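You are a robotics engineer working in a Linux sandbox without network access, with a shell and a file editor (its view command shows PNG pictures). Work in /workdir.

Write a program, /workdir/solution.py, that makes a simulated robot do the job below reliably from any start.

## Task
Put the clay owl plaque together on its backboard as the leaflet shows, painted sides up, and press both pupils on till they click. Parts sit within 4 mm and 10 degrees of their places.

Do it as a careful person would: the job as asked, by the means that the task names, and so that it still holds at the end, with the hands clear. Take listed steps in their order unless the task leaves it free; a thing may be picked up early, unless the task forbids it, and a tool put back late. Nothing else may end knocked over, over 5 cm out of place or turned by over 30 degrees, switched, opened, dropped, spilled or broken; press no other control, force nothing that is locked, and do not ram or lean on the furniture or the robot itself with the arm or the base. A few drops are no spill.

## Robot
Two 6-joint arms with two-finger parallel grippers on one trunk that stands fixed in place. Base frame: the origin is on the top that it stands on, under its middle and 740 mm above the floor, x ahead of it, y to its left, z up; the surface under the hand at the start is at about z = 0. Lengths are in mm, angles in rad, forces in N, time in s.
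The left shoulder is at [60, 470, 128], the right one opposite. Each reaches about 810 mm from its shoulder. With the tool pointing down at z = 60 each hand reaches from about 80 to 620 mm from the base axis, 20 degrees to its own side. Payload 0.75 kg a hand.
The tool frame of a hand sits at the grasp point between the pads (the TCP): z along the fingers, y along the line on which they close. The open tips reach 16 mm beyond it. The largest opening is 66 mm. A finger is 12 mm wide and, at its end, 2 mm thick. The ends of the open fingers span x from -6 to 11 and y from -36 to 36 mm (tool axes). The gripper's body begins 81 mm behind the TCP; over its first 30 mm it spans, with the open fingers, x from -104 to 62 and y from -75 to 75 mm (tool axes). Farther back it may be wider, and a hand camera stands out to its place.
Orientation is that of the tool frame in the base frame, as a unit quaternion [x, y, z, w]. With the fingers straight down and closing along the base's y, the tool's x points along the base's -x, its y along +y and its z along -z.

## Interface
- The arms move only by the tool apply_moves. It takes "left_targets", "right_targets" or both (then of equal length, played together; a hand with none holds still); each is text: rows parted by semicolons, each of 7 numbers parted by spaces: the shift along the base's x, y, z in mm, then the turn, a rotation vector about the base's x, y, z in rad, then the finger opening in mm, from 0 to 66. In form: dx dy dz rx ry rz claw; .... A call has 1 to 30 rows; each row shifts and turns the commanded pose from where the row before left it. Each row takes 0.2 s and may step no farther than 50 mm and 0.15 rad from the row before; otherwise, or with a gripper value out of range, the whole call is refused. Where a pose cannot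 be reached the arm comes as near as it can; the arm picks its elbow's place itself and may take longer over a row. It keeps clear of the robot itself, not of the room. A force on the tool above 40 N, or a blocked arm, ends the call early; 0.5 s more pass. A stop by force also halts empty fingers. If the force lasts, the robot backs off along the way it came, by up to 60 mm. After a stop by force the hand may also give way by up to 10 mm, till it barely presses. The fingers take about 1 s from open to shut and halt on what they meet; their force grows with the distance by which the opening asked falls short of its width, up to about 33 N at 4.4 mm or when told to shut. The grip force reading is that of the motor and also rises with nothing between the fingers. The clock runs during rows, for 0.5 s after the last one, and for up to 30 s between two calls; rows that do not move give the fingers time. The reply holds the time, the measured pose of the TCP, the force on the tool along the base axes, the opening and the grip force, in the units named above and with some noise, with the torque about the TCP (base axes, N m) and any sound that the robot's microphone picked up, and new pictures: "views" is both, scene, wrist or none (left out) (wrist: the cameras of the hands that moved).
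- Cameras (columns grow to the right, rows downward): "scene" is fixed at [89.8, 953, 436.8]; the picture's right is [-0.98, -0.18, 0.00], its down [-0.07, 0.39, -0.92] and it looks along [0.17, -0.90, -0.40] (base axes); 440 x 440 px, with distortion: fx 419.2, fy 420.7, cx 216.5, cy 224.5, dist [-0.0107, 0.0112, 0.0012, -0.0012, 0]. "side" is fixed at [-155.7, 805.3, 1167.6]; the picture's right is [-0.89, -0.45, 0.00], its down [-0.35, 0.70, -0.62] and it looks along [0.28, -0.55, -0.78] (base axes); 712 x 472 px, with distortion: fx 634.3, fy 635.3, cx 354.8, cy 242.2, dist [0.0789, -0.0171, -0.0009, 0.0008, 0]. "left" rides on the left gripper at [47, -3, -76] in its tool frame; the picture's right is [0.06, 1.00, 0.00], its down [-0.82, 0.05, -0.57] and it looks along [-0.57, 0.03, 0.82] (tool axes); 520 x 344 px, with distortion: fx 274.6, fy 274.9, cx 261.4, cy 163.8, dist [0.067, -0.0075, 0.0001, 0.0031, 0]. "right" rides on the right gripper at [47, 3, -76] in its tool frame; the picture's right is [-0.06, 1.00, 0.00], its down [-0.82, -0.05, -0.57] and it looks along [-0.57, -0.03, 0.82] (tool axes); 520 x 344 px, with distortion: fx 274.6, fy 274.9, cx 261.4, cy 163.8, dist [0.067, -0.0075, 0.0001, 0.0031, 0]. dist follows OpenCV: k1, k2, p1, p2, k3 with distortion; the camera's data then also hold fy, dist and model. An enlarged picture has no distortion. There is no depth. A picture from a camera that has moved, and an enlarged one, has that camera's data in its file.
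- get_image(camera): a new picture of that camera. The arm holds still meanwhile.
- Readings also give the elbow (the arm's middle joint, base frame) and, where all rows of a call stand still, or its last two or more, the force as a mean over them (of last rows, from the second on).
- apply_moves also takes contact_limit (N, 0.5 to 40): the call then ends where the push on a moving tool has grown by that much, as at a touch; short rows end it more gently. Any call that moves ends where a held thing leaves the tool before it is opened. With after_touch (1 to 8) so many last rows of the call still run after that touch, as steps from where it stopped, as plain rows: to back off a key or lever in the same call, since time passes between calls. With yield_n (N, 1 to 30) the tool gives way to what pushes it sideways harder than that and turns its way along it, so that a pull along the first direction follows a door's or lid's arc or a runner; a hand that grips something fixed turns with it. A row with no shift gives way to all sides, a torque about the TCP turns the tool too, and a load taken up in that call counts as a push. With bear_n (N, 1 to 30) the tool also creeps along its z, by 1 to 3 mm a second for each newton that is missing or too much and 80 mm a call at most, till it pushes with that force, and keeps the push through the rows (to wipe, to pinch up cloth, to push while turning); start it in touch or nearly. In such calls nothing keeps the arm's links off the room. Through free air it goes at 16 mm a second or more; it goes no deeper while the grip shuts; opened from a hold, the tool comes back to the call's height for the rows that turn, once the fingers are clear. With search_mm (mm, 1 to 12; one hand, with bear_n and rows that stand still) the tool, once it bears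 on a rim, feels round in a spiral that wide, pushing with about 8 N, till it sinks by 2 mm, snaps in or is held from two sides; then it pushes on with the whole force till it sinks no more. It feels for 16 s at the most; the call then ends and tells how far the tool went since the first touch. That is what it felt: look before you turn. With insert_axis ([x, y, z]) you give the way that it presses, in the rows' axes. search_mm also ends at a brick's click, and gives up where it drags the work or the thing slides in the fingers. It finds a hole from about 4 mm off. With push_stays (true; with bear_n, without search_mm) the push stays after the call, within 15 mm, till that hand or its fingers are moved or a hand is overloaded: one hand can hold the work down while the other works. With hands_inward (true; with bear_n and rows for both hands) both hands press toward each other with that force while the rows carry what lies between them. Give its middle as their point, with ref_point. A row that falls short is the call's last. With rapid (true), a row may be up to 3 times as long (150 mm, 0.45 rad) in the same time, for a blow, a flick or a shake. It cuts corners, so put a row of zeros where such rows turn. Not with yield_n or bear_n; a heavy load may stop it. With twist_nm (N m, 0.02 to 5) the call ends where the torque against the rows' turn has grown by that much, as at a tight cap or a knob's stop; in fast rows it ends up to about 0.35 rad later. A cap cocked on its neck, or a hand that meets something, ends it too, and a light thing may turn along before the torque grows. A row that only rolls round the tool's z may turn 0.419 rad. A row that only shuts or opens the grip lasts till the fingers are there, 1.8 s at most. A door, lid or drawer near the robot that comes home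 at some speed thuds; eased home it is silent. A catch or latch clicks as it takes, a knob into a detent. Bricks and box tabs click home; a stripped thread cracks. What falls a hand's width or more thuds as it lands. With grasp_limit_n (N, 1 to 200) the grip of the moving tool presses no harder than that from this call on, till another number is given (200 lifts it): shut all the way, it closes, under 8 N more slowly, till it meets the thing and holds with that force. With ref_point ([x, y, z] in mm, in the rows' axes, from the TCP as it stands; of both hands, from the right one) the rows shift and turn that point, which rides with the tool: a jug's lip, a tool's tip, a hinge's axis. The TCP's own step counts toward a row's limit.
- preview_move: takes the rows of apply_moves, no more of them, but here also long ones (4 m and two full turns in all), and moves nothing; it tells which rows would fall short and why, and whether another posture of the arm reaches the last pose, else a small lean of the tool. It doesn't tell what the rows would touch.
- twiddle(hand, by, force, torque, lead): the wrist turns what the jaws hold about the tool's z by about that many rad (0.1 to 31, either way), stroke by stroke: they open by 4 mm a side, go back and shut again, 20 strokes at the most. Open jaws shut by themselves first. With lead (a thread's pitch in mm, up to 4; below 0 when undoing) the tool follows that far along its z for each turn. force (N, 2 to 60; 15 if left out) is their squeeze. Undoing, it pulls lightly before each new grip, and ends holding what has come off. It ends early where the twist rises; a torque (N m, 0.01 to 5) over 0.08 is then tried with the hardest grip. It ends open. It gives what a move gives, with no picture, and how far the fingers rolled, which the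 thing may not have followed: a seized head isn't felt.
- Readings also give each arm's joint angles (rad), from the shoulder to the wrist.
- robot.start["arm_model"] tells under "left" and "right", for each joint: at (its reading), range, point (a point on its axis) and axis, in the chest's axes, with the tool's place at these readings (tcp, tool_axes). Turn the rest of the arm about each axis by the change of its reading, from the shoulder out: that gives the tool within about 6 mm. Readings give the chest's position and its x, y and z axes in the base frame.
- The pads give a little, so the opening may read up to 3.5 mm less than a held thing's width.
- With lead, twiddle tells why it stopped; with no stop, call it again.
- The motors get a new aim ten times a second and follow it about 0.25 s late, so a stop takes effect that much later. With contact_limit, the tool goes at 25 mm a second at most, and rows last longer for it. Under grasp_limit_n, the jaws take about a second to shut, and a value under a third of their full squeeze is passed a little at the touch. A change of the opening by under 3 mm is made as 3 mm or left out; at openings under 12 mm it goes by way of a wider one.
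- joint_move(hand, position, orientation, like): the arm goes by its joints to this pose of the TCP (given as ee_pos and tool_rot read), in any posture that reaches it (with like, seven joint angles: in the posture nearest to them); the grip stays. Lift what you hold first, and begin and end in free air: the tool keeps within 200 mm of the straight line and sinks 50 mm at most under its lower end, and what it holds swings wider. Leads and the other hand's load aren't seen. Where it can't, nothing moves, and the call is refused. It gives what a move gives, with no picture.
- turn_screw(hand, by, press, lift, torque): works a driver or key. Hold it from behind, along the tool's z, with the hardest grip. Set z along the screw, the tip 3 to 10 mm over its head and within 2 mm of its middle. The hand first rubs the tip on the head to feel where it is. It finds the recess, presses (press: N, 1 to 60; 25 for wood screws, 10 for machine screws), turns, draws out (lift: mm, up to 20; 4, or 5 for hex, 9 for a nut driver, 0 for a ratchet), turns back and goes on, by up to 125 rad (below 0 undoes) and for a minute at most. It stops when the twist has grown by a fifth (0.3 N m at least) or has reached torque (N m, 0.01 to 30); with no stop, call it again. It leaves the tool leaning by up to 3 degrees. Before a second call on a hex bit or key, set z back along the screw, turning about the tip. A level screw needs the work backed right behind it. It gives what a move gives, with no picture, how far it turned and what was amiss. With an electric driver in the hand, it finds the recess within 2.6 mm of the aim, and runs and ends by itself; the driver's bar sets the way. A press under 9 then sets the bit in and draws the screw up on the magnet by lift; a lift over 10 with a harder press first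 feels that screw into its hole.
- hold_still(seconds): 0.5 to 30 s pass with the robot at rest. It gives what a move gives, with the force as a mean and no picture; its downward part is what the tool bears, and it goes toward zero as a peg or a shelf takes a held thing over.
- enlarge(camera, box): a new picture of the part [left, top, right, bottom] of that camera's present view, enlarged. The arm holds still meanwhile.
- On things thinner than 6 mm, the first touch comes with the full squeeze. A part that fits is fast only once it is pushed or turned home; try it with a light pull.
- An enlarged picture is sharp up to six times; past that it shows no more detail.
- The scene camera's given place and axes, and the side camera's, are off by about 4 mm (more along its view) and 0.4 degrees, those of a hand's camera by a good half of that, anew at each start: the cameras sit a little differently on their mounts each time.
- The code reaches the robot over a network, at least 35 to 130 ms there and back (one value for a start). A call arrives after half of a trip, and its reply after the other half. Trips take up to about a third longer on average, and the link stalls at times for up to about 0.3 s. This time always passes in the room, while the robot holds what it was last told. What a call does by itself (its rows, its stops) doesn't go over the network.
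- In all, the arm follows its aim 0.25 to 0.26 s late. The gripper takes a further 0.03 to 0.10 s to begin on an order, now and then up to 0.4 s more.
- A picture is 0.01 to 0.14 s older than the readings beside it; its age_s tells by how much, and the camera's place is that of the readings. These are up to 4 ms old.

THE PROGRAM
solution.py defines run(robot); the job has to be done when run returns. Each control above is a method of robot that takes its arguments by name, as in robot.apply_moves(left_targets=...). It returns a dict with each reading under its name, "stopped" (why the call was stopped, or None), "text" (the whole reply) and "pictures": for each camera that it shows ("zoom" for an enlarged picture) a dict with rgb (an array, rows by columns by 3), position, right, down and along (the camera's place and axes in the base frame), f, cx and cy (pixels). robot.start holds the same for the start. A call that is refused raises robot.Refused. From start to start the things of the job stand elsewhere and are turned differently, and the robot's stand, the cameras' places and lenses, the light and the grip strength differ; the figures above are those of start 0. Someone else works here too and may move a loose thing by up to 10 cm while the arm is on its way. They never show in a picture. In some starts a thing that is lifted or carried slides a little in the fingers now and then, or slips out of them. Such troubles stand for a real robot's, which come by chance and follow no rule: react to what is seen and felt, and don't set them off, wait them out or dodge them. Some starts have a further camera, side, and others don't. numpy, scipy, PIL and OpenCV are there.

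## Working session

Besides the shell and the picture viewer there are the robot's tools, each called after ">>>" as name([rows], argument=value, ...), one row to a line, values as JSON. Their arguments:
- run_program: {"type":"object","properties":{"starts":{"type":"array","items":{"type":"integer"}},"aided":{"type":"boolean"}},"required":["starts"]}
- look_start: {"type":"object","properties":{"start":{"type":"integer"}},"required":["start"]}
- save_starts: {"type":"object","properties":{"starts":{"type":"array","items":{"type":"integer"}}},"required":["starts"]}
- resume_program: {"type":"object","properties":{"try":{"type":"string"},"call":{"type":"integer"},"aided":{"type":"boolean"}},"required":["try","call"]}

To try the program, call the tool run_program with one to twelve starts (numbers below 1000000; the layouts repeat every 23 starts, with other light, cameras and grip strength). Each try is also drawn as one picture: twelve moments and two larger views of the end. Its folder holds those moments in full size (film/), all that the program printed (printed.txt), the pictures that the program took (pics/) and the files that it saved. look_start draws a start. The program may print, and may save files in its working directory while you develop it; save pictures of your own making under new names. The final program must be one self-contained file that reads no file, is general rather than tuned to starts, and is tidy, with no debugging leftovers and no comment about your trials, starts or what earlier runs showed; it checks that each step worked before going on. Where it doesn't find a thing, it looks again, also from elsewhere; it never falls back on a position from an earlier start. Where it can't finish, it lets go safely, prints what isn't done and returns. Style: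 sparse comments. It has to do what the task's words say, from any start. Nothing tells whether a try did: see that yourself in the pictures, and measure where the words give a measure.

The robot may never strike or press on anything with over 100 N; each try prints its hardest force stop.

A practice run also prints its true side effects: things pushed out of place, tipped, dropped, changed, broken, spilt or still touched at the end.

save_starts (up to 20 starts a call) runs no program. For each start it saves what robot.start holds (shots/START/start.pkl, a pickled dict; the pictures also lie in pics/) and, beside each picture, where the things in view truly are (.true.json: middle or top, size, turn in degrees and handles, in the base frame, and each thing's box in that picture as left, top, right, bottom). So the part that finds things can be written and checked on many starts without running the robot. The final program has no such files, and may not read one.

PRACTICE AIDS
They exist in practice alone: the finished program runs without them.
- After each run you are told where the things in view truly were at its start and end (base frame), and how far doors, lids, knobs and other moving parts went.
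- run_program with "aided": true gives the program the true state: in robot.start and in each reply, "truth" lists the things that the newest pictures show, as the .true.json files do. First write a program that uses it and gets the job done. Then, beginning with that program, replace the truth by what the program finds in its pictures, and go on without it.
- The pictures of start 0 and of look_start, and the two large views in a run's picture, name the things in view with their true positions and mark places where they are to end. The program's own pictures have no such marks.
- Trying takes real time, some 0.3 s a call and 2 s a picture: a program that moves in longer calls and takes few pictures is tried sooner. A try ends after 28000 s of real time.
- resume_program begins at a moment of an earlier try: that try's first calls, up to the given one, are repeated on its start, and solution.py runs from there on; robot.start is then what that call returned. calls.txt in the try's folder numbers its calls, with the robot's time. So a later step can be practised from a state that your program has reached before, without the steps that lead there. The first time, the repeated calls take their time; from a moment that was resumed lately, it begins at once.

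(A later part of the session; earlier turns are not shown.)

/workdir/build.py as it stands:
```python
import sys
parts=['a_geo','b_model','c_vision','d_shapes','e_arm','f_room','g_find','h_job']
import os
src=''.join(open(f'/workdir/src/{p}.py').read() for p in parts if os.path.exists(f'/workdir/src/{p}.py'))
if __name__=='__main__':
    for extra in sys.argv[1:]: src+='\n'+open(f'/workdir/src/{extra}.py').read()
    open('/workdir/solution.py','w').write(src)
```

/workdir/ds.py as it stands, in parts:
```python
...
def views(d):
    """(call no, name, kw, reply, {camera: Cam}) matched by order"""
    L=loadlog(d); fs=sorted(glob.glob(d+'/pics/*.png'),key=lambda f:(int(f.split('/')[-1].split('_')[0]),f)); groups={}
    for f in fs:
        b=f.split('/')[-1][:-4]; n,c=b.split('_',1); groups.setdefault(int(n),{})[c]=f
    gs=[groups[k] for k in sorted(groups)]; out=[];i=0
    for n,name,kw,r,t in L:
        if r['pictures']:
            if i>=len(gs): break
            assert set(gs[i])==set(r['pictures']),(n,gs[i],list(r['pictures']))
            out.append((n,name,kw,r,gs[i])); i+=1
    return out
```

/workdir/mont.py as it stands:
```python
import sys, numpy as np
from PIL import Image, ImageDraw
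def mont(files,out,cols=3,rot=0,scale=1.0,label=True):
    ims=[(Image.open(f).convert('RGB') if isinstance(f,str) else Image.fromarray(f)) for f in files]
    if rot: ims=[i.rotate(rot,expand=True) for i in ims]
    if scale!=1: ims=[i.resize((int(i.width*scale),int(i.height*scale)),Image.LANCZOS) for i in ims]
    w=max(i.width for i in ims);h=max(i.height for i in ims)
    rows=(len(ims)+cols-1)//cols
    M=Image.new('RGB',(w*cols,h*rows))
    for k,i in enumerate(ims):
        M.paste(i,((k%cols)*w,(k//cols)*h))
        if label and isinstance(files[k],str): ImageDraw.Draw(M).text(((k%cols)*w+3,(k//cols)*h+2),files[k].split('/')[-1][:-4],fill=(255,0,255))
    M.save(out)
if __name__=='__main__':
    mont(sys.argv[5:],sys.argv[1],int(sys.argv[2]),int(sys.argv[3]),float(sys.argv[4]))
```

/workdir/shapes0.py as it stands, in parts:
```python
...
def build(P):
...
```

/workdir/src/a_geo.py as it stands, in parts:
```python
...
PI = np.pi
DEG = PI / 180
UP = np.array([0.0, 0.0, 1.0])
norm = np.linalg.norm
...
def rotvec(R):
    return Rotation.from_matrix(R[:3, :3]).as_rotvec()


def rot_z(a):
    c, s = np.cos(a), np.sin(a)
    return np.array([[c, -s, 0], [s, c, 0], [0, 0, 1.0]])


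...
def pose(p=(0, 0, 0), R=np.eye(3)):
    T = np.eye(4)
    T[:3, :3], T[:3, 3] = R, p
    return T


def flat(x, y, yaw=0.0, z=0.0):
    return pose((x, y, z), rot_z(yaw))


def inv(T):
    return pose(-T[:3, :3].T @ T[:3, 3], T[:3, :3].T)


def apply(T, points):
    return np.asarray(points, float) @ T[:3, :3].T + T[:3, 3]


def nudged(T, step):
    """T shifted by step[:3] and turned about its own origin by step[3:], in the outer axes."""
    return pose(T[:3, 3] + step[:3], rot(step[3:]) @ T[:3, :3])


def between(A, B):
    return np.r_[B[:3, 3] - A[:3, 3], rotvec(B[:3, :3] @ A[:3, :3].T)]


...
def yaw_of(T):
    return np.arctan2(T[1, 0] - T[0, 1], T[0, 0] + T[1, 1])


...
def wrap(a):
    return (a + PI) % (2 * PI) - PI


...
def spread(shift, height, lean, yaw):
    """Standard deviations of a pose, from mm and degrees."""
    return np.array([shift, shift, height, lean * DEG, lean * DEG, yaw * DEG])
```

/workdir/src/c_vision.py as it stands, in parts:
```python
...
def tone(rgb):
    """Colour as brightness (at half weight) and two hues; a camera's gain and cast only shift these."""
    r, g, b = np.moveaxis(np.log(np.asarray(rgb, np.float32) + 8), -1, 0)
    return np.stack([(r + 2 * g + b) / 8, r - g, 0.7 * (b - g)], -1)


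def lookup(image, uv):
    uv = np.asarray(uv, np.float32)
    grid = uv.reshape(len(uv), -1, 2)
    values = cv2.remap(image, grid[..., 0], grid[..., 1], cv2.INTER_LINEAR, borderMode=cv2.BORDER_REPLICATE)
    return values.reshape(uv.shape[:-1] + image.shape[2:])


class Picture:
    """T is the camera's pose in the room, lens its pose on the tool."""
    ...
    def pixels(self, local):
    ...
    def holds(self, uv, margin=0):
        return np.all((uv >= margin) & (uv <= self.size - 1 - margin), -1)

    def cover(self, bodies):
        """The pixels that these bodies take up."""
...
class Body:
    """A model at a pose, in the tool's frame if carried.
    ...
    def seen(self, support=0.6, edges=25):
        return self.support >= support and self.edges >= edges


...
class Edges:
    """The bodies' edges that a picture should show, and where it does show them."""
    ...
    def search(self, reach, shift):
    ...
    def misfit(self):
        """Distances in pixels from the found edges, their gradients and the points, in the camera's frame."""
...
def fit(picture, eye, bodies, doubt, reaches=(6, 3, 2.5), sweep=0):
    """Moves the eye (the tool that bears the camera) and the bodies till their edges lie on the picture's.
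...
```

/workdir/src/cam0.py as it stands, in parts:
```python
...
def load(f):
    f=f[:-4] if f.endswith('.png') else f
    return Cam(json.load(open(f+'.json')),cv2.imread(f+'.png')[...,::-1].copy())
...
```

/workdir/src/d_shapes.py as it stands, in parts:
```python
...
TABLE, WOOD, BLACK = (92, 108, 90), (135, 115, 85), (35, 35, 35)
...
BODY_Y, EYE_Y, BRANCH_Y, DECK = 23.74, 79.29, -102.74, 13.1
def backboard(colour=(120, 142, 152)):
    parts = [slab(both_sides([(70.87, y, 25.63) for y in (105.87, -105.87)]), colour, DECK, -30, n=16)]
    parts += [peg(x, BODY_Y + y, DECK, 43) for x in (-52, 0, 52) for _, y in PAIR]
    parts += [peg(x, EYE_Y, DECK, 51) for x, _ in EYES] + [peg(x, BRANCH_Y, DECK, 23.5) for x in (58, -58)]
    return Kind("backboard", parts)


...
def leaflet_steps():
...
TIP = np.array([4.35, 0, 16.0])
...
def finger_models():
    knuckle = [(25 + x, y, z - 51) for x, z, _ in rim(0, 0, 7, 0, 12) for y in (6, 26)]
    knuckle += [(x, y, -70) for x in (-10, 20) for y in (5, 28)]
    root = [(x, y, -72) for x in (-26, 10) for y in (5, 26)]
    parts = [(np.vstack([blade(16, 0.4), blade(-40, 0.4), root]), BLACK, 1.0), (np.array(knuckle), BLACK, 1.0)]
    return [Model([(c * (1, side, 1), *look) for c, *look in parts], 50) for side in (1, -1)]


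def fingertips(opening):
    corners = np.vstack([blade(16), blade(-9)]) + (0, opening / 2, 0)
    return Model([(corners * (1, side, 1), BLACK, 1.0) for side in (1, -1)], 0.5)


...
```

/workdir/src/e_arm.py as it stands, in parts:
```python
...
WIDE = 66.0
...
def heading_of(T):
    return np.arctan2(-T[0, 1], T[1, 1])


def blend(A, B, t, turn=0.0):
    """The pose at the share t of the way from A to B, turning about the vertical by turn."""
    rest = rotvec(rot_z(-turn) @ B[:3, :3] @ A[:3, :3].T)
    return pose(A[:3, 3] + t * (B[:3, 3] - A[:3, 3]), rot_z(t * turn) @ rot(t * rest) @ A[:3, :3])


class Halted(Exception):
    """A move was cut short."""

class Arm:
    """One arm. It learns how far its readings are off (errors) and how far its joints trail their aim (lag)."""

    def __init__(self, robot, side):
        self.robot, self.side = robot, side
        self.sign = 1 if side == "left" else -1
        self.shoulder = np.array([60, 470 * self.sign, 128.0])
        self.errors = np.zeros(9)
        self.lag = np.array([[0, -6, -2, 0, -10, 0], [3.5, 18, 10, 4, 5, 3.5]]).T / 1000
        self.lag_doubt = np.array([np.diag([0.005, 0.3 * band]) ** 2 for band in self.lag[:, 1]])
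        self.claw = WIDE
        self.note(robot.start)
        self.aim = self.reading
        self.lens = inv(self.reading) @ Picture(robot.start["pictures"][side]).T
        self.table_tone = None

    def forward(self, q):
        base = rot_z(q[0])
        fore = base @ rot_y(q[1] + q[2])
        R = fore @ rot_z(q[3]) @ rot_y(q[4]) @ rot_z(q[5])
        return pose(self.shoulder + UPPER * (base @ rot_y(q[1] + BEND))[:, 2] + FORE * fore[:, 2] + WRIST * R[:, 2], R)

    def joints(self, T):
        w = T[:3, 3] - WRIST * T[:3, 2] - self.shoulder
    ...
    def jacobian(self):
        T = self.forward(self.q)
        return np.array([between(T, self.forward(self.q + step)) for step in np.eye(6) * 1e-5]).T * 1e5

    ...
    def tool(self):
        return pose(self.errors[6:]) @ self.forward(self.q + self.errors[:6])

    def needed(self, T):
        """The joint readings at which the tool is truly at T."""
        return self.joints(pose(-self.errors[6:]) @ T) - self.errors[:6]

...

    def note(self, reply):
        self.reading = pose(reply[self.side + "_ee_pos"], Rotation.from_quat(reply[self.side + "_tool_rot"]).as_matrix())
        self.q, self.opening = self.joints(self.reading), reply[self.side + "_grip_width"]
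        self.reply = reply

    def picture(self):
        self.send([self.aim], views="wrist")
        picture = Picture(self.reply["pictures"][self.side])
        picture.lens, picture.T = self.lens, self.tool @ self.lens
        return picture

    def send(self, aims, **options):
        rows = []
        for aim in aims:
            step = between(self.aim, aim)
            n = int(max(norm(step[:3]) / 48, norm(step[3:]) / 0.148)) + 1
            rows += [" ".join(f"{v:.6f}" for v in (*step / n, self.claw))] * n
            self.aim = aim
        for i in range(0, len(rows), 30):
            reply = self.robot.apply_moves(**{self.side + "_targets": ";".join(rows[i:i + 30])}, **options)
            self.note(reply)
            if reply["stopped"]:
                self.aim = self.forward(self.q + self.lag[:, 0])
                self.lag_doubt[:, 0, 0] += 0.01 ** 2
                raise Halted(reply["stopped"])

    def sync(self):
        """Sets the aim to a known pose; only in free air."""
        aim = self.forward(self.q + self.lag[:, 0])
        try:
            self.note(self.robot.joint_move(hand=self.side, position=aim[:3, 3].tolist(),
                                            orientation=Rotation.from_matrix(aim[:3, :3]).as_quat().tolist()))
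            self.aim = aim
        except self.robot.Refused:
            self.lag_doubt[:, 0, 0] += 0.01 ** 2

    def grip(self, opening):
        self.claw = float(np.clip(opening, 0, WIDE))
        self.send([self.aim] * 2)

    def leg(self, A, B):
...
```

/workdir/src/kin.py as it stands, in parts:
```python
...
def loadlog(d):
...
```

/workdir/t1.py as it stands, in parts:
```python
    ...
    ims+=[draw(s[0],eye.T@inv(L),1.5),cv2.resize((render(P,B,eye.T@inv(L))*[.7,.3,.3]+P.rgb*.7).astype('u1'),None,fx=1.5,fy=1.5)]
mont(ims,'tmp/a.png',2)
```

```bash
cd /workdir && python3 - <<'EOF'
s=open('src/e_arm.py').read()
a=s.index('class Arm:');b=s.index('    def forward(')
s=s[:a]+'''class Arm:
    """One arm. It learns how far its readings are off (errors) and how far its joints trail their aim (lag)."""

    def __init__(self, robot, side):
        self.robot, self.side = robot, side
        self.sign = 1 if side == "left" else -1
        self.shoulder = np.array([60, 470 * self.sign, 128.0])
        self.errors, self.lag = np.zeros(9), np.zeros(6)
        self.play = np.array([-0.025, 0.0])  # the shoulder's lag as it lifts and as it lowers
        self.claw, self.held, self.heard = WIDE, None, ""
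        self.note(robot.start)
        self.aim, self.synced = self.reading, False
        self.lens = inv(self.reading) @ Picture(robot.start["pictures"][side]).T
        self.table_tone, self.last_look, self.calibrated = None, self.q, False

'''+s[b:s.index('    def note(')]+'''    def note(self, reply):
        turn = Rotation.from_quat(reply[self.side + "_tool_rot"]).as_matrix()
        self.reading = pose(reply[self.side + "_ee_pos"], turn)
        self.q, self.opening = self.joints(self.reading), reply[self.side + "_grip_width"]
        self.push = reply.get(self.side + "_mean force", reply[self.side + "_contact_force"])[2]
        self.reply, self.heard = reply, self.heard + reply["text"]

    def picture(self):
        self.send([self.aim], views="wrist")
        picture = Picture(self.reply["pictures"][self.side])
        picture.lens, picture.T = self.lens, self.tool @ self.lens
        return picture

    def send(self, aims, **options):
        rows = []
        for aim in aims:
            step = between(self.aim, aim)
            n = int(max(norm(step[:3]) / 48, norm(step[3:]) / 0.148)) + 1
            rows += [" ".join(f"{v:.6f}" for v in (*step / n, self.claw))] * n
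            self.aim = aim
        for i in range(0, len(rows), 30):
            reply = self.robot.apply_moves(**{self.side + "_targets": ";".join(rows[i:i + 30])}, **options)
            self.note(reply)
            if reply["stopped"]:
                self.aim, self.synced = self.reading, False
                raise Halted(reply["stopped"])

    def sync(self):
        """Sets the aim to a known pose; only in free air."""
        if not self.synced:
            aim = self.forward(self.q + self.lag + np.eye(6)[1] * self.play.mean())
            try:
                self.note(self.robot.joint_move(hand=self.side, position=aim[:3, 3].tolist(),
                                                orientation=Rotation.from_matrix(aim[:3, :3]).as_quat().tolist()))
                self.aim, self.synced = aim, True
            except self.robot.Refused:
                pass

    def grip(self, opening):
        self.claw = float(np.clip(opening, 0, WIDE))
        self.send([self.aim] * 2)

    def leg(self, A, B, pace=32.0):
        """Poses from A to B, one a row, turning the way that the last joint can."""
        change = self.needed(B) - self.needed(A)
        turn = change[0] - change[5] + wrap(heading_of(B) - heading_of(A) - change[0] + change[5])
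        lean = norm(rotvec(rot_z(-turn) @ B[:3, :3] @ A[:3, :3].T))
        n = int(max(norm(B[:3, 3] - A[:3, 3]) / pace, np.hypot(turn, lean) / 0.125)) + 3
        speeds = np.minimum(np.minimum(np.arange(1, n + 1), np.arange(n, 0, -1)), 3)
        return [blend(A, B, t, turn) for t in np.cumsum(speeds) / speeds.sum()]

    def follow(self, start, poses, lead):
        """Aims the joints by lead ahead of the poses, the shoulder across its play wherever it turns back."""
        angle, aims, run = start[1], [], 0.0
        for T in poses:
            goal = self.needed(T)
            change = goal[1] - angle
            if abs(change) > 0.003:
                lead[1] = max(lead[1], self.play[1]) if change > 0 else min(lead[1], self.play[0])
                angle, run = goal[1], change + run * (change * run > 0)
            aims.append(self.forward(goal + lead))
        self.send(aims + aims[-1:] * 2)
        return run

    def learn(self, run):
        lag = self.joints(self.aim) - self.q
        if abs(run) > 0.008:
            self.play[int(run > 0)] += 0.6 * np.clip(lag[1] - self.play[int(run > 0)], -0.02, 0.02)
            self.play[int(run < 0)] = self.play[int(run > 0)] - np.sign(run) * max(np.diff(self.play)[0], 0.015)
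        self.lag += 0.25 * (np.clip(lag, -0.03, 0.03) - self.lag) * (1, 0, 1, 1, 1, 1)

    def glide(self, poses):
        lead = self.lag + np.eye(6)[1] * np.clip(self.joints(self.aim)[1] - self.q[1], *self.play)
        self.learn(self.follow(self.q, poses, lead))

    def shift(self, A, B):
        """Moves the aim by as much as takes the tool from A to B."""
        n, start = int(norm(B[:3, 3] - A[:3, 3]) / 6) + 1, self.needed(A)
        self.follow(start, [blend(A, B, (i + 1) / n) for i in range(n)], self.joints(self.aim) - start)

    def steer(self, target):
        """One correcting move in free air; what is within the joints' scatter is left."""
        miss, before = between(self.tool, target), self.q[1]
        miss -= np.clip(miss, -spread(0.1, 0.4, 0.2, 0.1), spread(0.1, 0.4, 0.2, 0.1))
        self.shift(self.tool, nudged(self.tool, miss))
        self.learn(self.q[1] - before)
'''
open('src/e_arm.py','w').write(s)
EOF
cat > src/f_room.py <<'EOF'


# ---------------------------------------------------------------- what stands where

CELL = 1.5
GRID = np.stack(np.meshgrid(np.arange(0, 800, CELL), np.arange(-700, 620, CELL), indexing="ij"), -1)
ARM_DOUBT = np.r_[np.array([0.7, 0.7, 0.7, 3, 3, 3]) * DEG, 3, 3, 3]
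ON_TABLE, ON_PEGS, FREE = spread(8, 0.1, 0.1, 6), spread(0.4, 0.2, 0.3, 1), spread(4, 4, 6, 6)
FINGERS = finger_models()


class Piece(Body):
    def __init__(self, kind, T, own=ON_TABLE):
        super().__init__(kind.model, T, own)
        self.kind = kind

    @property
    def place(self):
        return apply(self.T, (*self.kind.centre, 0))[:2]


class Bench:
    """The arms' errors and the places of the board and the pieces, all refined by every picture."""

    def __init__(self, robot):
        self.arms = [Arm(robot, "left"), Arm(robot, "right")]
        self.doubt = np.diag(np.r_[ARM_DOUBT, ARM_DOUBT, 1, 1, 1] ** 2)
        self.board, self.loose, self.mounted = None, [], []

    @property
    def plaque(self):
        return [self.board] + self.mounted if self.board else []

    def hand(self, arm):
        half = (arm.opening + 1.5 * bool(arm.held)) / 2
        fingers = [Body(model, pose((0, side * half, 0)), carried=True, measured=False)
                   for model, side in zip(FINGERS, (1, -1))]
        return fingers + ([arm.held] if arm.held else [])

    def calibrate(self, arm, picture):
        """Finds how the camera truly sits over the open fingers."""
        tips = Body(fingertips(arm.opening), np.eye(4), spread(3, 3, 0.3, 0.3), carried=True)
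        fit(picture, Body(None, arm.tool), [tips], np.eye(1), (8, 4, 2.5, 2), 16)
        if tips.seen(0.6):
            arm.lens = picture.lens = inv(tips.T) @ arm.lens
            arm.calibrated = True
        picture.T = arm.tool @ arm.lens

    def loosen_board(self, shift, degrees):
        self.doubt[18:, 18:] += np.diag([shift, shift, degrees * DEG]) ** 2

    def trial(self, arm, picture, bodies, reaches=(6, 3, 2.5), sweep=0):
        """Fits copies of the bodies, which start with the board if it is among them."""
        own = slice(0, 9) if arm is self.arms[0] else slice(9, 18)
        eye, copies = Body(None, arm.tool, basis=np.zeros((6, 21))), [copy.copy(b) for b in bodies]
        eye.basis[:, own] = np.c_[arm.jacobian(), np.eye(6, 3)]
        for body, original in zip(copies, bodies):
            if original in self.plaque:
                lever = body.T[:3, 3] - self.board.T[:3, 3]
                body.basis = np.c_[np.zeros((6, 18)), np.eye(6, 2), np.r_[np.cross(UP, lever), UP]]
        step, doubt = fit(picture, eye, copies, self.doubt, reaches, sweep)
        return dict(zip(bodies, copies)), step, doubt

    def accept(self, arm, picture, fitted, step, doubt):
        self.doubt = doubt
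        for i, each in enumerate(self.arms):
            each.errors = each.errors + step[9 * i:9 * i + 9]
        picture.T = arm.tool @ arm.lens
        for body, result in fitted.items():
            body.edges, body.support = result.edges, result.support
            if result.seen(0.5, 15) or body is self.board:
                body.T = result.T
            elif result.basis is not None:
                body.T = nudged(body.T, result.basis @ step)

    def drift(self, arm):
        """The errors change a little with the posture."""
        share = 0.012 + 0.06 * min(1, norm((arm.q - arm.last_look)[:5]))
        i = np.arange(9) + 9 * self.arms.index(arm)
        self.doubt[i, i] += (share * np.r_[np.array([1, 1, 1, 2, 2, 2]) * DEG, 12, 12, 12]) ** 2
        arm.last_look = arm.q

    def update(self, arm, picture, reaches=(6, 3, 2.5), sweep=0):
        """Refines everything from a picture; returns the things that it fails to show where they should be."""
        bodies, missing = self.plaque + self.loose + self.hand(arm), []
        for _ in range(2):
            fitted, step, doubt = self.trial(arm, picture, bodies, reaches, sweep)
            absent = [b for b in bodies if fitted[b].edges >= 25 and fitted[b].support < 0.4]
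            if self.board in absent:
                absent = list(set(absent + self.mounted))
            if not absent:
                break
            missing += absent
            bodies = [b for b in bodies if b not in absent]
        self.accept(arm, picture, fitted, step, doubt)
        for body in missing:
            body.support = 0.0
        return missing
EOF
cat > src/g_find.py <<'EOF'


# ---------------------------------------------------------------- finding things

def table_tone(picture, guess):
    """The commonest tone near the guess."""
    tones = picture.tones[::4, ::4].reshape(-1, 3)
    for width in (0.2, 0.12, 0.08):
        near = norm((tones - guess) * (0.4, 1, 1), axis=1) < width
        if near.mean() > 0.08:
            guess = np.median(tones[near], 0)
    return guess


class Plan:
    """A picture laid out on the level z, with its tones taken relative to the table's."""

    def __init__(self, picture, table, z, hand, known):
        X = apply(inv(picture.T), np.dstack([GRID, np.full(GRID.shape[:2], z)]))
        uv = picture.pixels(X).astype(np.float32)

        def under(bodies, grown):
            mask = cv2.dilate(picture.cover(bodies), np.ones((grown, grown), np.uint8))
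            return cv2.remap(mask, uv, None, cv2.INTER_NEAREST) > 0

        self.z, self.tones = z, lookup(picture.tones, uv) - table
        self.seen = picture.holds(uv, 3) & (X[..., 2] > 30) & ~under(hand, 11)
        self.seen &= norm(X, axis=-1) < 2.4 * (picture.T[2, 3] - z)
        hue = norm(self.tones[..., 1:], axis=-1)
        self.table = self.seen & (hue < 0.075) & (abs(self.tones[..., 0] + 0.1) < 0.27)
        self.odd = self.seen & ~self.table & ~under(known, 5)

    def likeness(self, kind):
        expected = tone(kind.colour) - tone(TABLE)
        width = 0.075 + 0.14 * norm(expected[1:])
        off = (self.tones[self.odd] - expected) / (0.22, width, width)
        like = np.zeros(self.odd.shape, np.float32)
        like[self.odd] = np.clip(1.6 - 0.55 * norm(off, axis=1), 0, 1)
        return like

    def guesses(self, kind, least=0.6, most=4.0):
        """Scores and poses at which patches of the kind's colour fit its outline."""
        like, found = self.likeness(kind), []
        mask = cv2.morphologyEx((like > 0.5).astype(np.uint8), cv2.MORPH_OPEN, np.ones((2, 2), np.uint8))
        for y, x, h, w, cells in cv2.connectedComponentsWithStats(mask)[2][1:]:
            if not least < cells * CELL ** 2 / kind.area < most:
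                continue
            half = len(kind.stencil(0, CELL)) // 2
            slack = half // 2 if least < 0.5 else half // 5 + 2
            a = np.array([x + min(half, w // 2), y + min(half, h // 2)]) - half - slack
            b = np.array([x + w - min(half, w // 2), y + h - min(half, h // 2)]) + half + slack + 1
            ids = np.ix_(*[np.clip(np.arange(a[i], b[i]), 0, like.shape[i] - 1) for i in (0, 1)])
            inside, outside = like[ids] - 1.0 * self.table[ids], -like[ids] + 0.5 * self.table[ids]
            yaws = np.linspace(0, 2 * PI, 1 if kind.round else int(np.clip(kind.span * 1.3, 36, 90)), endpoint=False)
            best = []
            for yaw in yaws:
                stencil = kind.stencil(yaw, CELL).T.copy()
                border = cv2.dilate(stencil, cv2.getStructuringElement(cv2.MORPH_ELLIPSE, (9, 9))) - stencil
                score = (cv2.matchTemplate(inside.astype(np.float32), stencil / stencil.sum(), cv2.TM_CCORR)
                         + cv2.matchTemplate(outside.astype(np.float32), border / border.sum(), cv2.TM_CCORR))
                spot = np.unravel_index(score.argmax(), score.shape)
                best.append((score.max() / 1.5, flat(*GRID[0, 0] + (a + spot + half) * CELL, yaw, self.z - kind.top)))
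            scores = np.array([score for score, _ in best])
            peaks = np.nonzero((scores >= np.roll(scores, 1)) & (scores >= np.roll(scores, -1)))[0]
            found += [(scores[i], best[i][1] @ flat(*-kind.centre))
                      for i in peaks[np.argsort(-scores[peaks])][:4] if scores[i] > scores.max() - 0.1]
        return found

    def pieces(self, picture, kinds, others, own=ON_TABLE):
        """The pieces whose edges bear out a guess."""
        eye, rivals, found = Body(None, picture.T @ inv(picture.lens)), [], []
        guesses = [(score, Piece(kind, T, own)) for kind in kinds for score, T in self.guesses(kind) if score > 0.5]
        for score, piece in guesses:
            near = [s for s, p in guesses if norm(p.place - piece.place) < 0.5 * piece.kind.span]
            if score > max(near) - 0.15:
                hiding = [Body(b.model, b.T, carried=b.carried, measured=False) for b in others
                          if b.carried or norm(b.T[:2, 3] - piece.place) < b.model.radius + piece.kind.span + 40]
                fit(picture, eye, [piece] + hiding, np.eye(1), (4, 2.5))
                piece.merit = score + piece.support
                if piece.seen(0.62, 15):
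                    rivals.append(piece)
        for piece in sorted(rivals, key=lambda p: -p.merit):
            if all(norm(p.place - piece.place) > 0.45 * max(p.kind.span, piece.kind.span) for p in found):
                found.append(piece)
        return found
EOF
sed -i '1i import copy\n' src/a_geo.py
cat > lib.py <<'EOF'
import sys,json,pickle,time,glob
sys.path.insert(0,'/workdir');sys.path.insert(0,'/workdir/src')
import build
exec(compile(build.src,'/workdir/tmp/all.py','exec'));open('/workdir/tmp/all.py','w').write(build.src)
from kin import loadlog
from mont import mont
np.set_printoptions(suppress=True,linewidth=200,precision=1)
def imread(f): return cv2.imread(f)[...,::-1]
def replay(d):
    """the log with pictures attached"""
    L=loadlog(d);groups={}
    for f in glob.glob(d+'/pics/*.png'):
        n,c=f.split('/')[-1][:-4].split('_',1);groups.setdefault(int(n),{})[c]=f
    gs=[groups[k] for k in sorted(groups)];i=0
    for n,name,kw,r,t in L:
        if r['pictures']:
            if i>=len(gs): r['pictures']={};continue
            for c,p in r['pictures'].items(): p['file']=gs[i][c]
            i+=1
    for p in L[0][3]['pictures'].values(): p['rgb']=imread(p['file'])
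    return L
class Fake:
    class Refused(Exception): pass
    def __init__(s,start): s.start=start
def shot(arm,r):
    arm.note(r);d=dict(r['pictures'][arm.side]);d['rgb']=imread(d['file']);p=Picture(d);p.lens,p.T=arm.lens,arm.tool@arm.lens;return p
def draw(picture,bodies,sc=1.5,gam=.7):
    im=cv2.resize((255*(picture.rgb/255)**gam).astype('u1'),None,fx=sc,fy=sc,interpolation=cv2.INTER_CUBIC)
    e=Edges(picture,bodies);e.search(2.5,0*e.uv)
    if len(e.uv):
        r,_,X=e.misfit();uv=picture.pixels(X)
        for p,f,x in zip(uv,e.found,r):
            cv2.circle(im,tuple((((p+.5)*sc-.5)*16).astype(int)),12,(0,255,0) if f and abs(x)<1 else (255,0,0),-1,cv2.LINE_AA,4)
    return im
EOF
cat > t2.py <<'EOF'
from lib import *
L=replay(sys.argv[1]);B=Bench(Fake(L[0][3]));steps=leaflet_steps();kinds=list(dict.fromkeys(s.kind for st in steps for s in st));BK=backboard();ims=[]
for n,name,kw,r,t in L[1:]:
    for arm in B.arms:
        if arm.side not in r['pictures']: continue
        t0=time.time();p=shot(arm,r);B.drift(arm)
        if not arm.calibrated: l=arm.lens;B.calibrate(arm,p);print('lens',between(l,arm.lens)*[1,1,1,57,57,57],arm.calibrated)
        arm.table_tone=table_tone(p,tone(TABLE) if arm.table_tone is None else arm.table_tone)
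        if not B.board:
            g=Plan(p,arm.table_tone,DECK,B.hand(arm),[]).guesses(BK,.2);best=None
            for s,T in g:
                B.board=Piece(BK,T,None);d0=B.doubt.copy();B.loosen_board(30,10);res=B.trial(arm,p,[B.board]+B.hand(arm),(14,8,4,2.5));B.doubt=d0;b=res[0][B.board]
                print('board',round(s,2),T[:2,3],round(yaw_of(T)/DEG),b.edges,round(b.support,2))
                if b.seen(.7,100) and (best is None or b.support>best[0]): best=b.support,B.board,res
            B.board=best and best[1]
            if not best: continue
            B.accept(arm,p,*best[2]);arm.ok=True
        elif not hasattr(arm,'ok'):
            res=B.trial(arm,p,[B.board]+B.hand(arm),(14,8,4,2.5),36);b=res[0][B.board];print('second',b.edges,b.support)
            if not b.seen(.7,100): continue
            B.accept(arm,p,*res);arm.ok=True
        miss=B.update(arm,p,sweep=12);t1=time.time()
        B.loose=[x for x in B.loose if x not in miss]
        P=Plan(p,arm.table_tone,10,B.hand(arm),B.plaque+B.loose);new=P.pieces(p,kinds,B.plaque+B.loose+B.hand(arm));B.loose+=new
        print(n,arm.side,arm.errors*np.r_[[57.3]*6,1,1,1],B.board.T[:2,3].round(),round(B.board.support,2),'miss',[m.kind.name for m in miss],[(x.kind.name,x.place.round(),round(x.support,2),round(float(x.merit-x.support),2)) for x in new].__repr__().replace('array','').replace('np.float64',''),round(t1-t0,1),round(time.time()-t1,1))
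        ims.append(draw(p,B.plaque+B.loose+B.hand(arm),1))
        if 'tips' in sys.argv: print('tipz',apply(arm.tool,TIP),arm.reading[2,3])
print(len(B.loose));mont(ims[:9],'tmp/a.png',3);len(ims)>9 and mont(ims[9:],'tmp/b.png',3)
EOF
python3 t2.py runs/009_start1
```

```text
lens [-1.4 -1.2 -3.  -0.1 -0.  -0. ] True
board 0.82 [340.5  -7. ] 84 447 0.64
board 0.82 [340.5  -7. ] -96 469 0.99
7 left [ 0.1 -0.3 -0.2 -2.  -0.6  0.3  0.1  0.2  0.6] [332. -21.] 0.99 miss [] [('medium right wing', ([ 199., -169.]), (0.83), 0.61)] 0.7 0.5
9 left [-0.  -0.4  0.  -2.6 -2.1 -4.4  0.2  0.1 -0.7] [335. -17.] 0.99 miss [] [('medium breast piece', ([512., 212.]), (0.99), 0.59), ('long breast piece', ([245., 151.]), (0.97), 0.51), ('branch', ([388., 326.]), (0.81), 0.58)] 0.0 1.9
11 left [-0.  -0.2 -0.2 -2.5 -2.  -4.6 -0.   0.3 -1.4] [335. -18.] 0.98 miss [] [('head', ([549., 357.]), (0.98), 0.8), ('long left wing', ([274., 375.]), (0.73), 0.68)] 0.1 1.8
13 left [-0.1 -0.4 -0.  -2.5 -2.  -4.6  0.   0.7 -2.3] [334. -17.] 0.0 miss [] [('short left wing', ([289., 256.]), (0.79), 0.55)] 0.1 0.2
15 left [-0.1 -0.4 -0.  -2.5 -2.1 -4.6 -0.2  1.4 -2.4] [334. -17.] 0.0 miss [] [] 0.1 0.1
18 left [-0.2 -0.4  0.1 -2.5 -2.5 -4.5 -0.9  0.9  0.7] [335. -17.] 0.97 miss [] [] 0.1 0.1
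20 left [-0.4 -0.6  0.2 -2.4 -2.7 -4.5 -0.7  1.4  1.3] [333. -17.] 1.0 miss ['short left wing'] [('medium left wing', ([290., 245.]), (1.0), 0.55)] 0.1 0.3
23 left [-0.4 -0.6  0.2 -2.3 -2.5 -4.5 -1.2  2.3 -0.7] [333. -17.] 0.97 miss [] [] 0.1 0.1
lens [-1.8  1.7  0.6  0.  -0.1 -0. ] True
second 0 0.0
second 478 0.9937238493723849
58 right [-0.1 -0.4  0.3  1.9 -2.3  3.6 -3.1 -5.1 -2.3] [334. -16.] 1.0 miss [] [('pupil', ([ 146., -157.]), (1.0), 0.84), ('short left wing', ([143., -88.]), (0.95), 0.7), ('short right wing', ([ 379., -170.]), (0.78), 0.57)] 0.1 0.4
60 right [-0.7 -0.2  0.6  1.7 -2.4  2.5 -5.8 -5.1  1.5] [336. -15.] 0.98 miss [] [('eye ring', ([ 298., -240.]), (1.0), 0.51), ('face', ([ 446., -305.]), (0.82), 0.63)] 0.1 0.4
62 right [-0.6 -0.2  0.7  1.7 -2.5  2.6 -5.3 -5.2  2. ] [336. -15.] 1.0 miss [] [] 0.1 0.5
64 right [-0.6 -0.   0.4  1.7 -2.5  2.6 -6.  -5.5  3.3] [336. -15.] 0.0 miss [] [('pupil', ([ 389., -386.]), (1.0), 0.84), ('beak', ([ 239., -329.]), (1.0), 0.75), ('eye ring', ([ 336., -380.]), (0.94), 0.79)] 0.0 0.3
66 right [-0.6  0.   0.3  1.8 -2.5  2.6 -6.4 -5.5  3.7] [336. -15.] 0.0 miss [] [('short right wing', ([ 159., -281.]), (0.99), 0.66), ('foot', ([ 224., -235.]), (0.86), 0.67)] 0.1 0.3
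69 right [-0.6  0.1  0.3  1.9 -2.3  2.6 -7.7 -5.7  3. ] [336. -15.] 0.96 miss [] [('foot', ([  99., -322.]), (0.9), 0.67)] 0.1 0.2
71 right [-0.7  0.3  0.1  1.9 -2.2  2.7 -8.  -5.5  2.2] [336. -15.] 0.99 miss [] [] 0.1 0.1
74 right [-0.7  0.3 -0.   1.9 -2.2  2.6 -7.5 -6.1  2.6] [336. -15.] 1.0 miss [] [] 0.1 0.1
18
```

View /workdir/tmp/a.png

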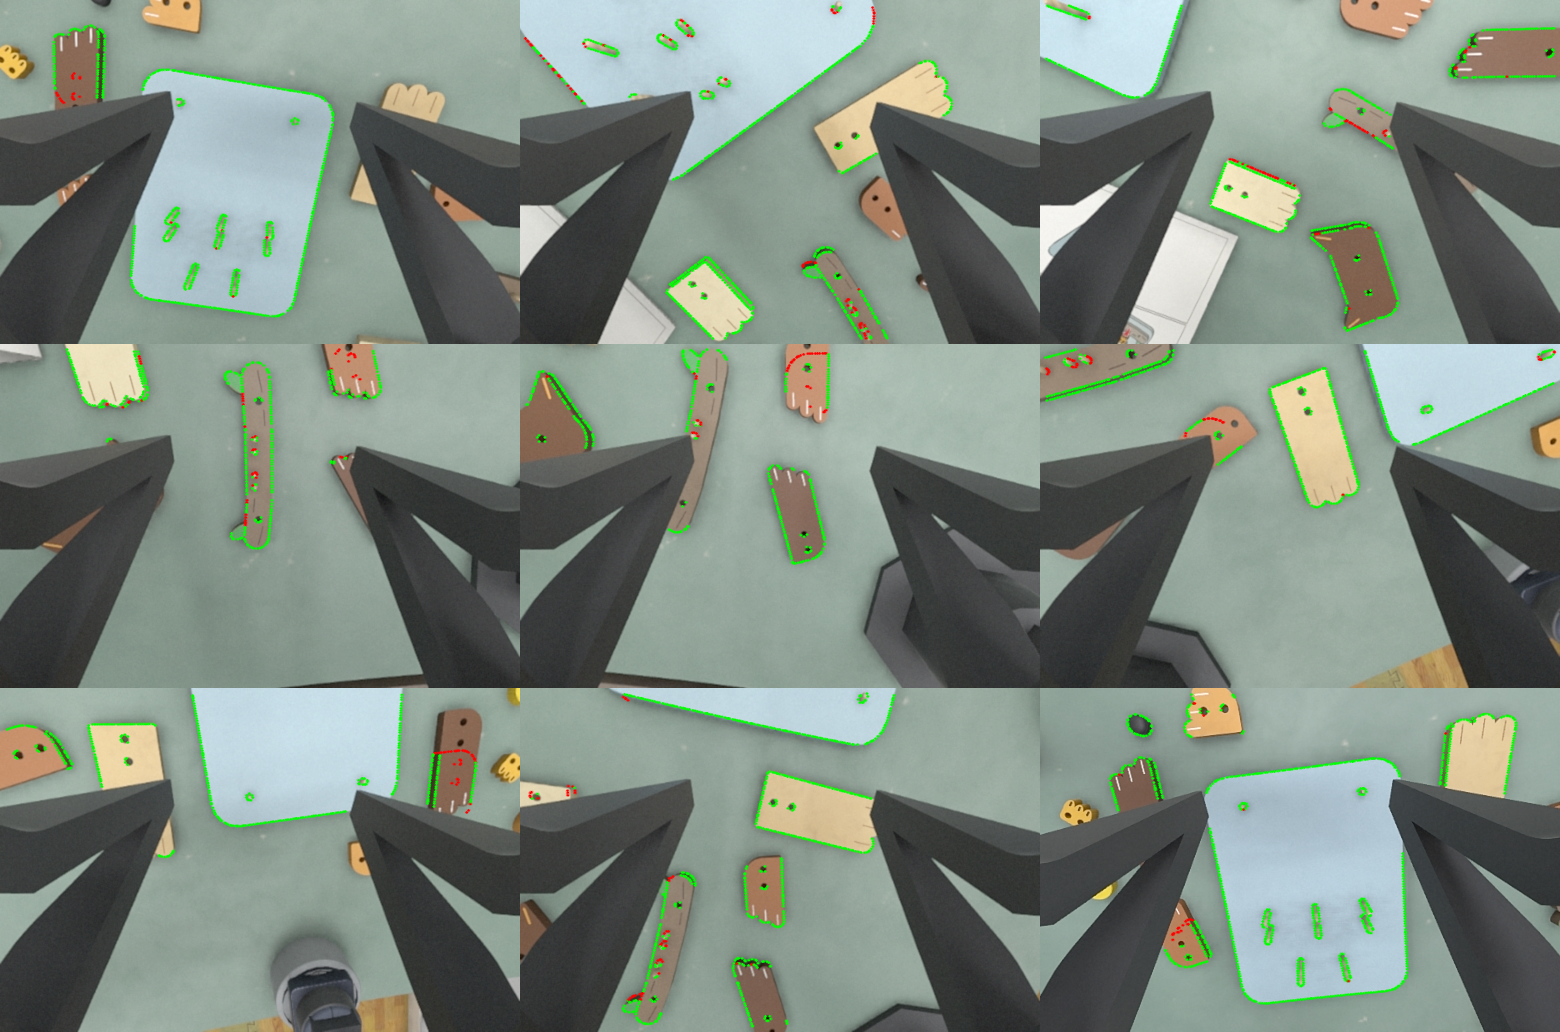

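```bash
cd /workdir && python3 - <<'EOF'
from lib import *
steps=leaflet_steps();kinds={s.kind.name:s.kind for st in steps for s in st};kinds['backboard']=backboard()
D={};tt=[];S={}
for n in range(12):
    st=pickle.load(open(f'shots/{n}/start.pkl','rb'))
    for c,d in st['pictures'].items():
        p=Picture(d);t=table_tone(p,tone(TABLE));tt.append(t)
        J=json.load(open(glob.glob(f'shots/{n}/pics/*_{c}.true.json')[0]))
        if n==0 and c=='left': print(str(J)[:400])
        if c not in('side','scene'): continue
        for o in (J if isinstance(J,list) else J['things']):
            nm=o['name'].replace('owl ','').replace('clay ','').replace('plaque ','');k=kinds[nm]
            S.setdefault(nm,set()).add(tuple(np.round(o['size'])))
            m=np.array(o['middle'],float);m[2]=k.top
            g=np.array([(x,y,0) for x in np.linspace(-1,1,7) for y in np.linspace(-1,1,7)])*min(9,k.span*.4)
            uv=p.pixels(apply(inv(p.T),m+g))
            if not p.holds(uv).all(): continue
            v=lookup(p.tones,uv)-t;e=tone(k.colour)-tone(TABLE);v=v[np.argsort(norm(v-e,axis=1))[:15]].mean(0)
            if norm(v-e)<.45: D.setdefault(nm.replace('left ','').replace('right ',''),[]).append((v,e))
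np.set_printoptions(precision=2)
print(np.percentile(tt,[0,10,50,90,100],axis=0),tone(TABLE))
for k,v in D.items(): a=np.array([x[0] for x in v]);print(k,len(v),v[0][1],*np.percentile(a,[15,50,85],axis=0))
print({k:len(v) for k,v in S.items()})
EOF
```

```text
Traceback (most recent call last):
  File "<stdin>", line 14, in <module>
KeyError: 'middle'
```

```bash
cd /workdir && head -c 600 shots/1/pics/*_left.true.json | tr -d ' \n'
```

```text
{"time_s":0.0,"things":[{"name":"plaquebackboard","centre":[335.0,-10.0,26.0],"size":[194.0,264.0,51.0],"yaw":-90.0,"tilt":0,"foot_top_z":[0.0,51.0],"box":[48,-23,278,147]},{"name":"longbreastpiece","centre":[244.0,157.0,5.0],"size":[56.0,129.0,10.0],"yaw":-94.0,"tilt":0,"foot_top_z":[0.0,10.0],"box":[319,-21,396,15]},{"name":"mediumbreastpiece","centre":[509.0,222.0,5.0],"size":[56.0,91.0,10.0],"yaw":-177.0,"tilt":0,"foot_top_z":[0.0,10.0],"box":[312,167,378,211]},{"name":"shortbreastpiece","centre":[524.0,-424.0,
```

```bash
cd /workdir && cat > t3.py <<'EOF'
from lib import *
steps=leaflet_steps();kinds={s.kind.name:s.kind for st in steps for s in st};kinds['backboard']=backboard()
D={};tt=[];S={}
for n in range(12):
    st=pickle.load(open(f'shots/{n}/start.pkl','rb'))
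    for c,d in st['pictures'].items():
        p=Picture(d);t=table_tone(p,tone(TABLE));tt.append(t)
        J=json.load(open(glob.glob(f'shots/{n}/pics/*_{c}.true.json')[0]))
        if c not in('side','scene'): continue
        for o in J['things']:
            nm=o['name'].replace('owl ','').replace('clay ','').replace('plaque ','');k=kinds[nm]
            S.setdefault(nm,set()).add(tuple(np.round(o['size'])))
            m=np.array(o['centre'],float);m[2]=k.top
            g=np.array([(x,y,0) for x in np.linspace(-1,1,7) for y in np.linspace(-1,1,7)])*min(9,k.span*.4)
            uv=p.pixels(apply(inv(p.T),m+g))
            if not p.holds(uv).all(): continue
            v=lookup(p.tones,uv)-t;e=tone(k.colour)-tone(TABLE);v=v[np.argsort(norm(v-e,axis=1))[:15]].mean(0)
            if norm(v-e)<.45: D.setdefault(nm.replace('left ','').replace('right ',''),[]).append((v,e))
np.set_printoptions(precision=2)
print(np.percentile(tt,[0,10,50,90,100],axis=0),tone(TABLE))
for k,v in D.items(): a=np.array([x[0] for x in v]);print(k,len(v),v[0][1],*np.percentile(a,[15,50,85],axis=0))
print({k:len(v) for k,v in S.items()})
EOF
python3 t3.py
```

```text
[[ 2.26 -0.22 -0.12]
 [ 2.31 -0.18 -0.1 ]
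 [ 2.38 -0.15 -0.07]
 [ 2.52 -0.04  0.  ]
 [ 2.57  0.    0.01]] [ 2.34 -0.15 -0.12]
backboard 22 [ 0.16 -0.01  0.16] [-0.05 -0.12  0.03] [ 0.13 -0.01  0.1 ] [0.15 0.   0.11]
long breast piece 23 [ 0.15  0.35 -0.21] [-0.02  0.21 -0.29] [ 0.12  0.33 -0.21] [ 0.15  0.34 -0.2 ]
medium breast piece 22 [ 0.24  0.27 -0.09] [ 0.08  0.12 -0.18] [ 0.23  0.24 -0.1 ] [ 0.24  0.25 -0.09]
short breast piece 21 [0.29 0.19 0.05] [ 0.11  0.04 -0.04] [0.24 0.16 0.04] [0.28 0.17 0.04]
long wing 48 [-0.22  0.52 -0.02] [-0.45  0.38 -0.2 ] [-0.31  0.49 -0.12] [-0.25  0.52 -0.08]
medium wing 47 [-0.12  0.67 -0.15] [-0.27  0.49 -0.31] [-0.15  0.61 -0.24] [-0.11  0.63 -0.21]
short wing 42 [ 0.01  0.59 -0.38] [-0.14  0.39 -0.45] [-0.03  0.51 -0.4 ] [ 0.03  0.53 -0.36]
head 24 [-0.23  0.55 -0.03] [-0.44  0.41 -0.2 ] [-0.3   0.51 -0.12] [-0.28  0.53 -0.1 ]
face 22 [0.25 0.22 0.03] [ 0.11  0.05 -0.06] [0.24 0.17 0.02] [0.26 0.18 0.02]
beak 21 [-0.08  0.77 -0.44] [-0.23  0.52 -0.49] [-0.15  0.67 -0.46] [-0.05  0.71 -0.37]
eye ring 48 [ 0.08  0.32 -0.74] [-0.12  0.16 -0.75] [-0.02  0.28 -0.71] [ 0.06  0.3  -0.58]
branch 24 [-0.11  0.38 -0.03] [-0.3   0.18 -0.15] [-0.17  0.31 -0.08] [-0.14  0.32 -0.06]
{'backboard': 1, 'long breast piece': 1, 'medium breast piece': 1, 'short breast piece': 1, 'long left wing': 1, 'medium left wing': 1, 'short left wing': 1, 'long right wing': 1, 'medium right wing': 1, 'short right wing': 1, 'head': 1, 'face': 1, 'beak': 1, 'eye ring': 1, 'branch': 1}
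```

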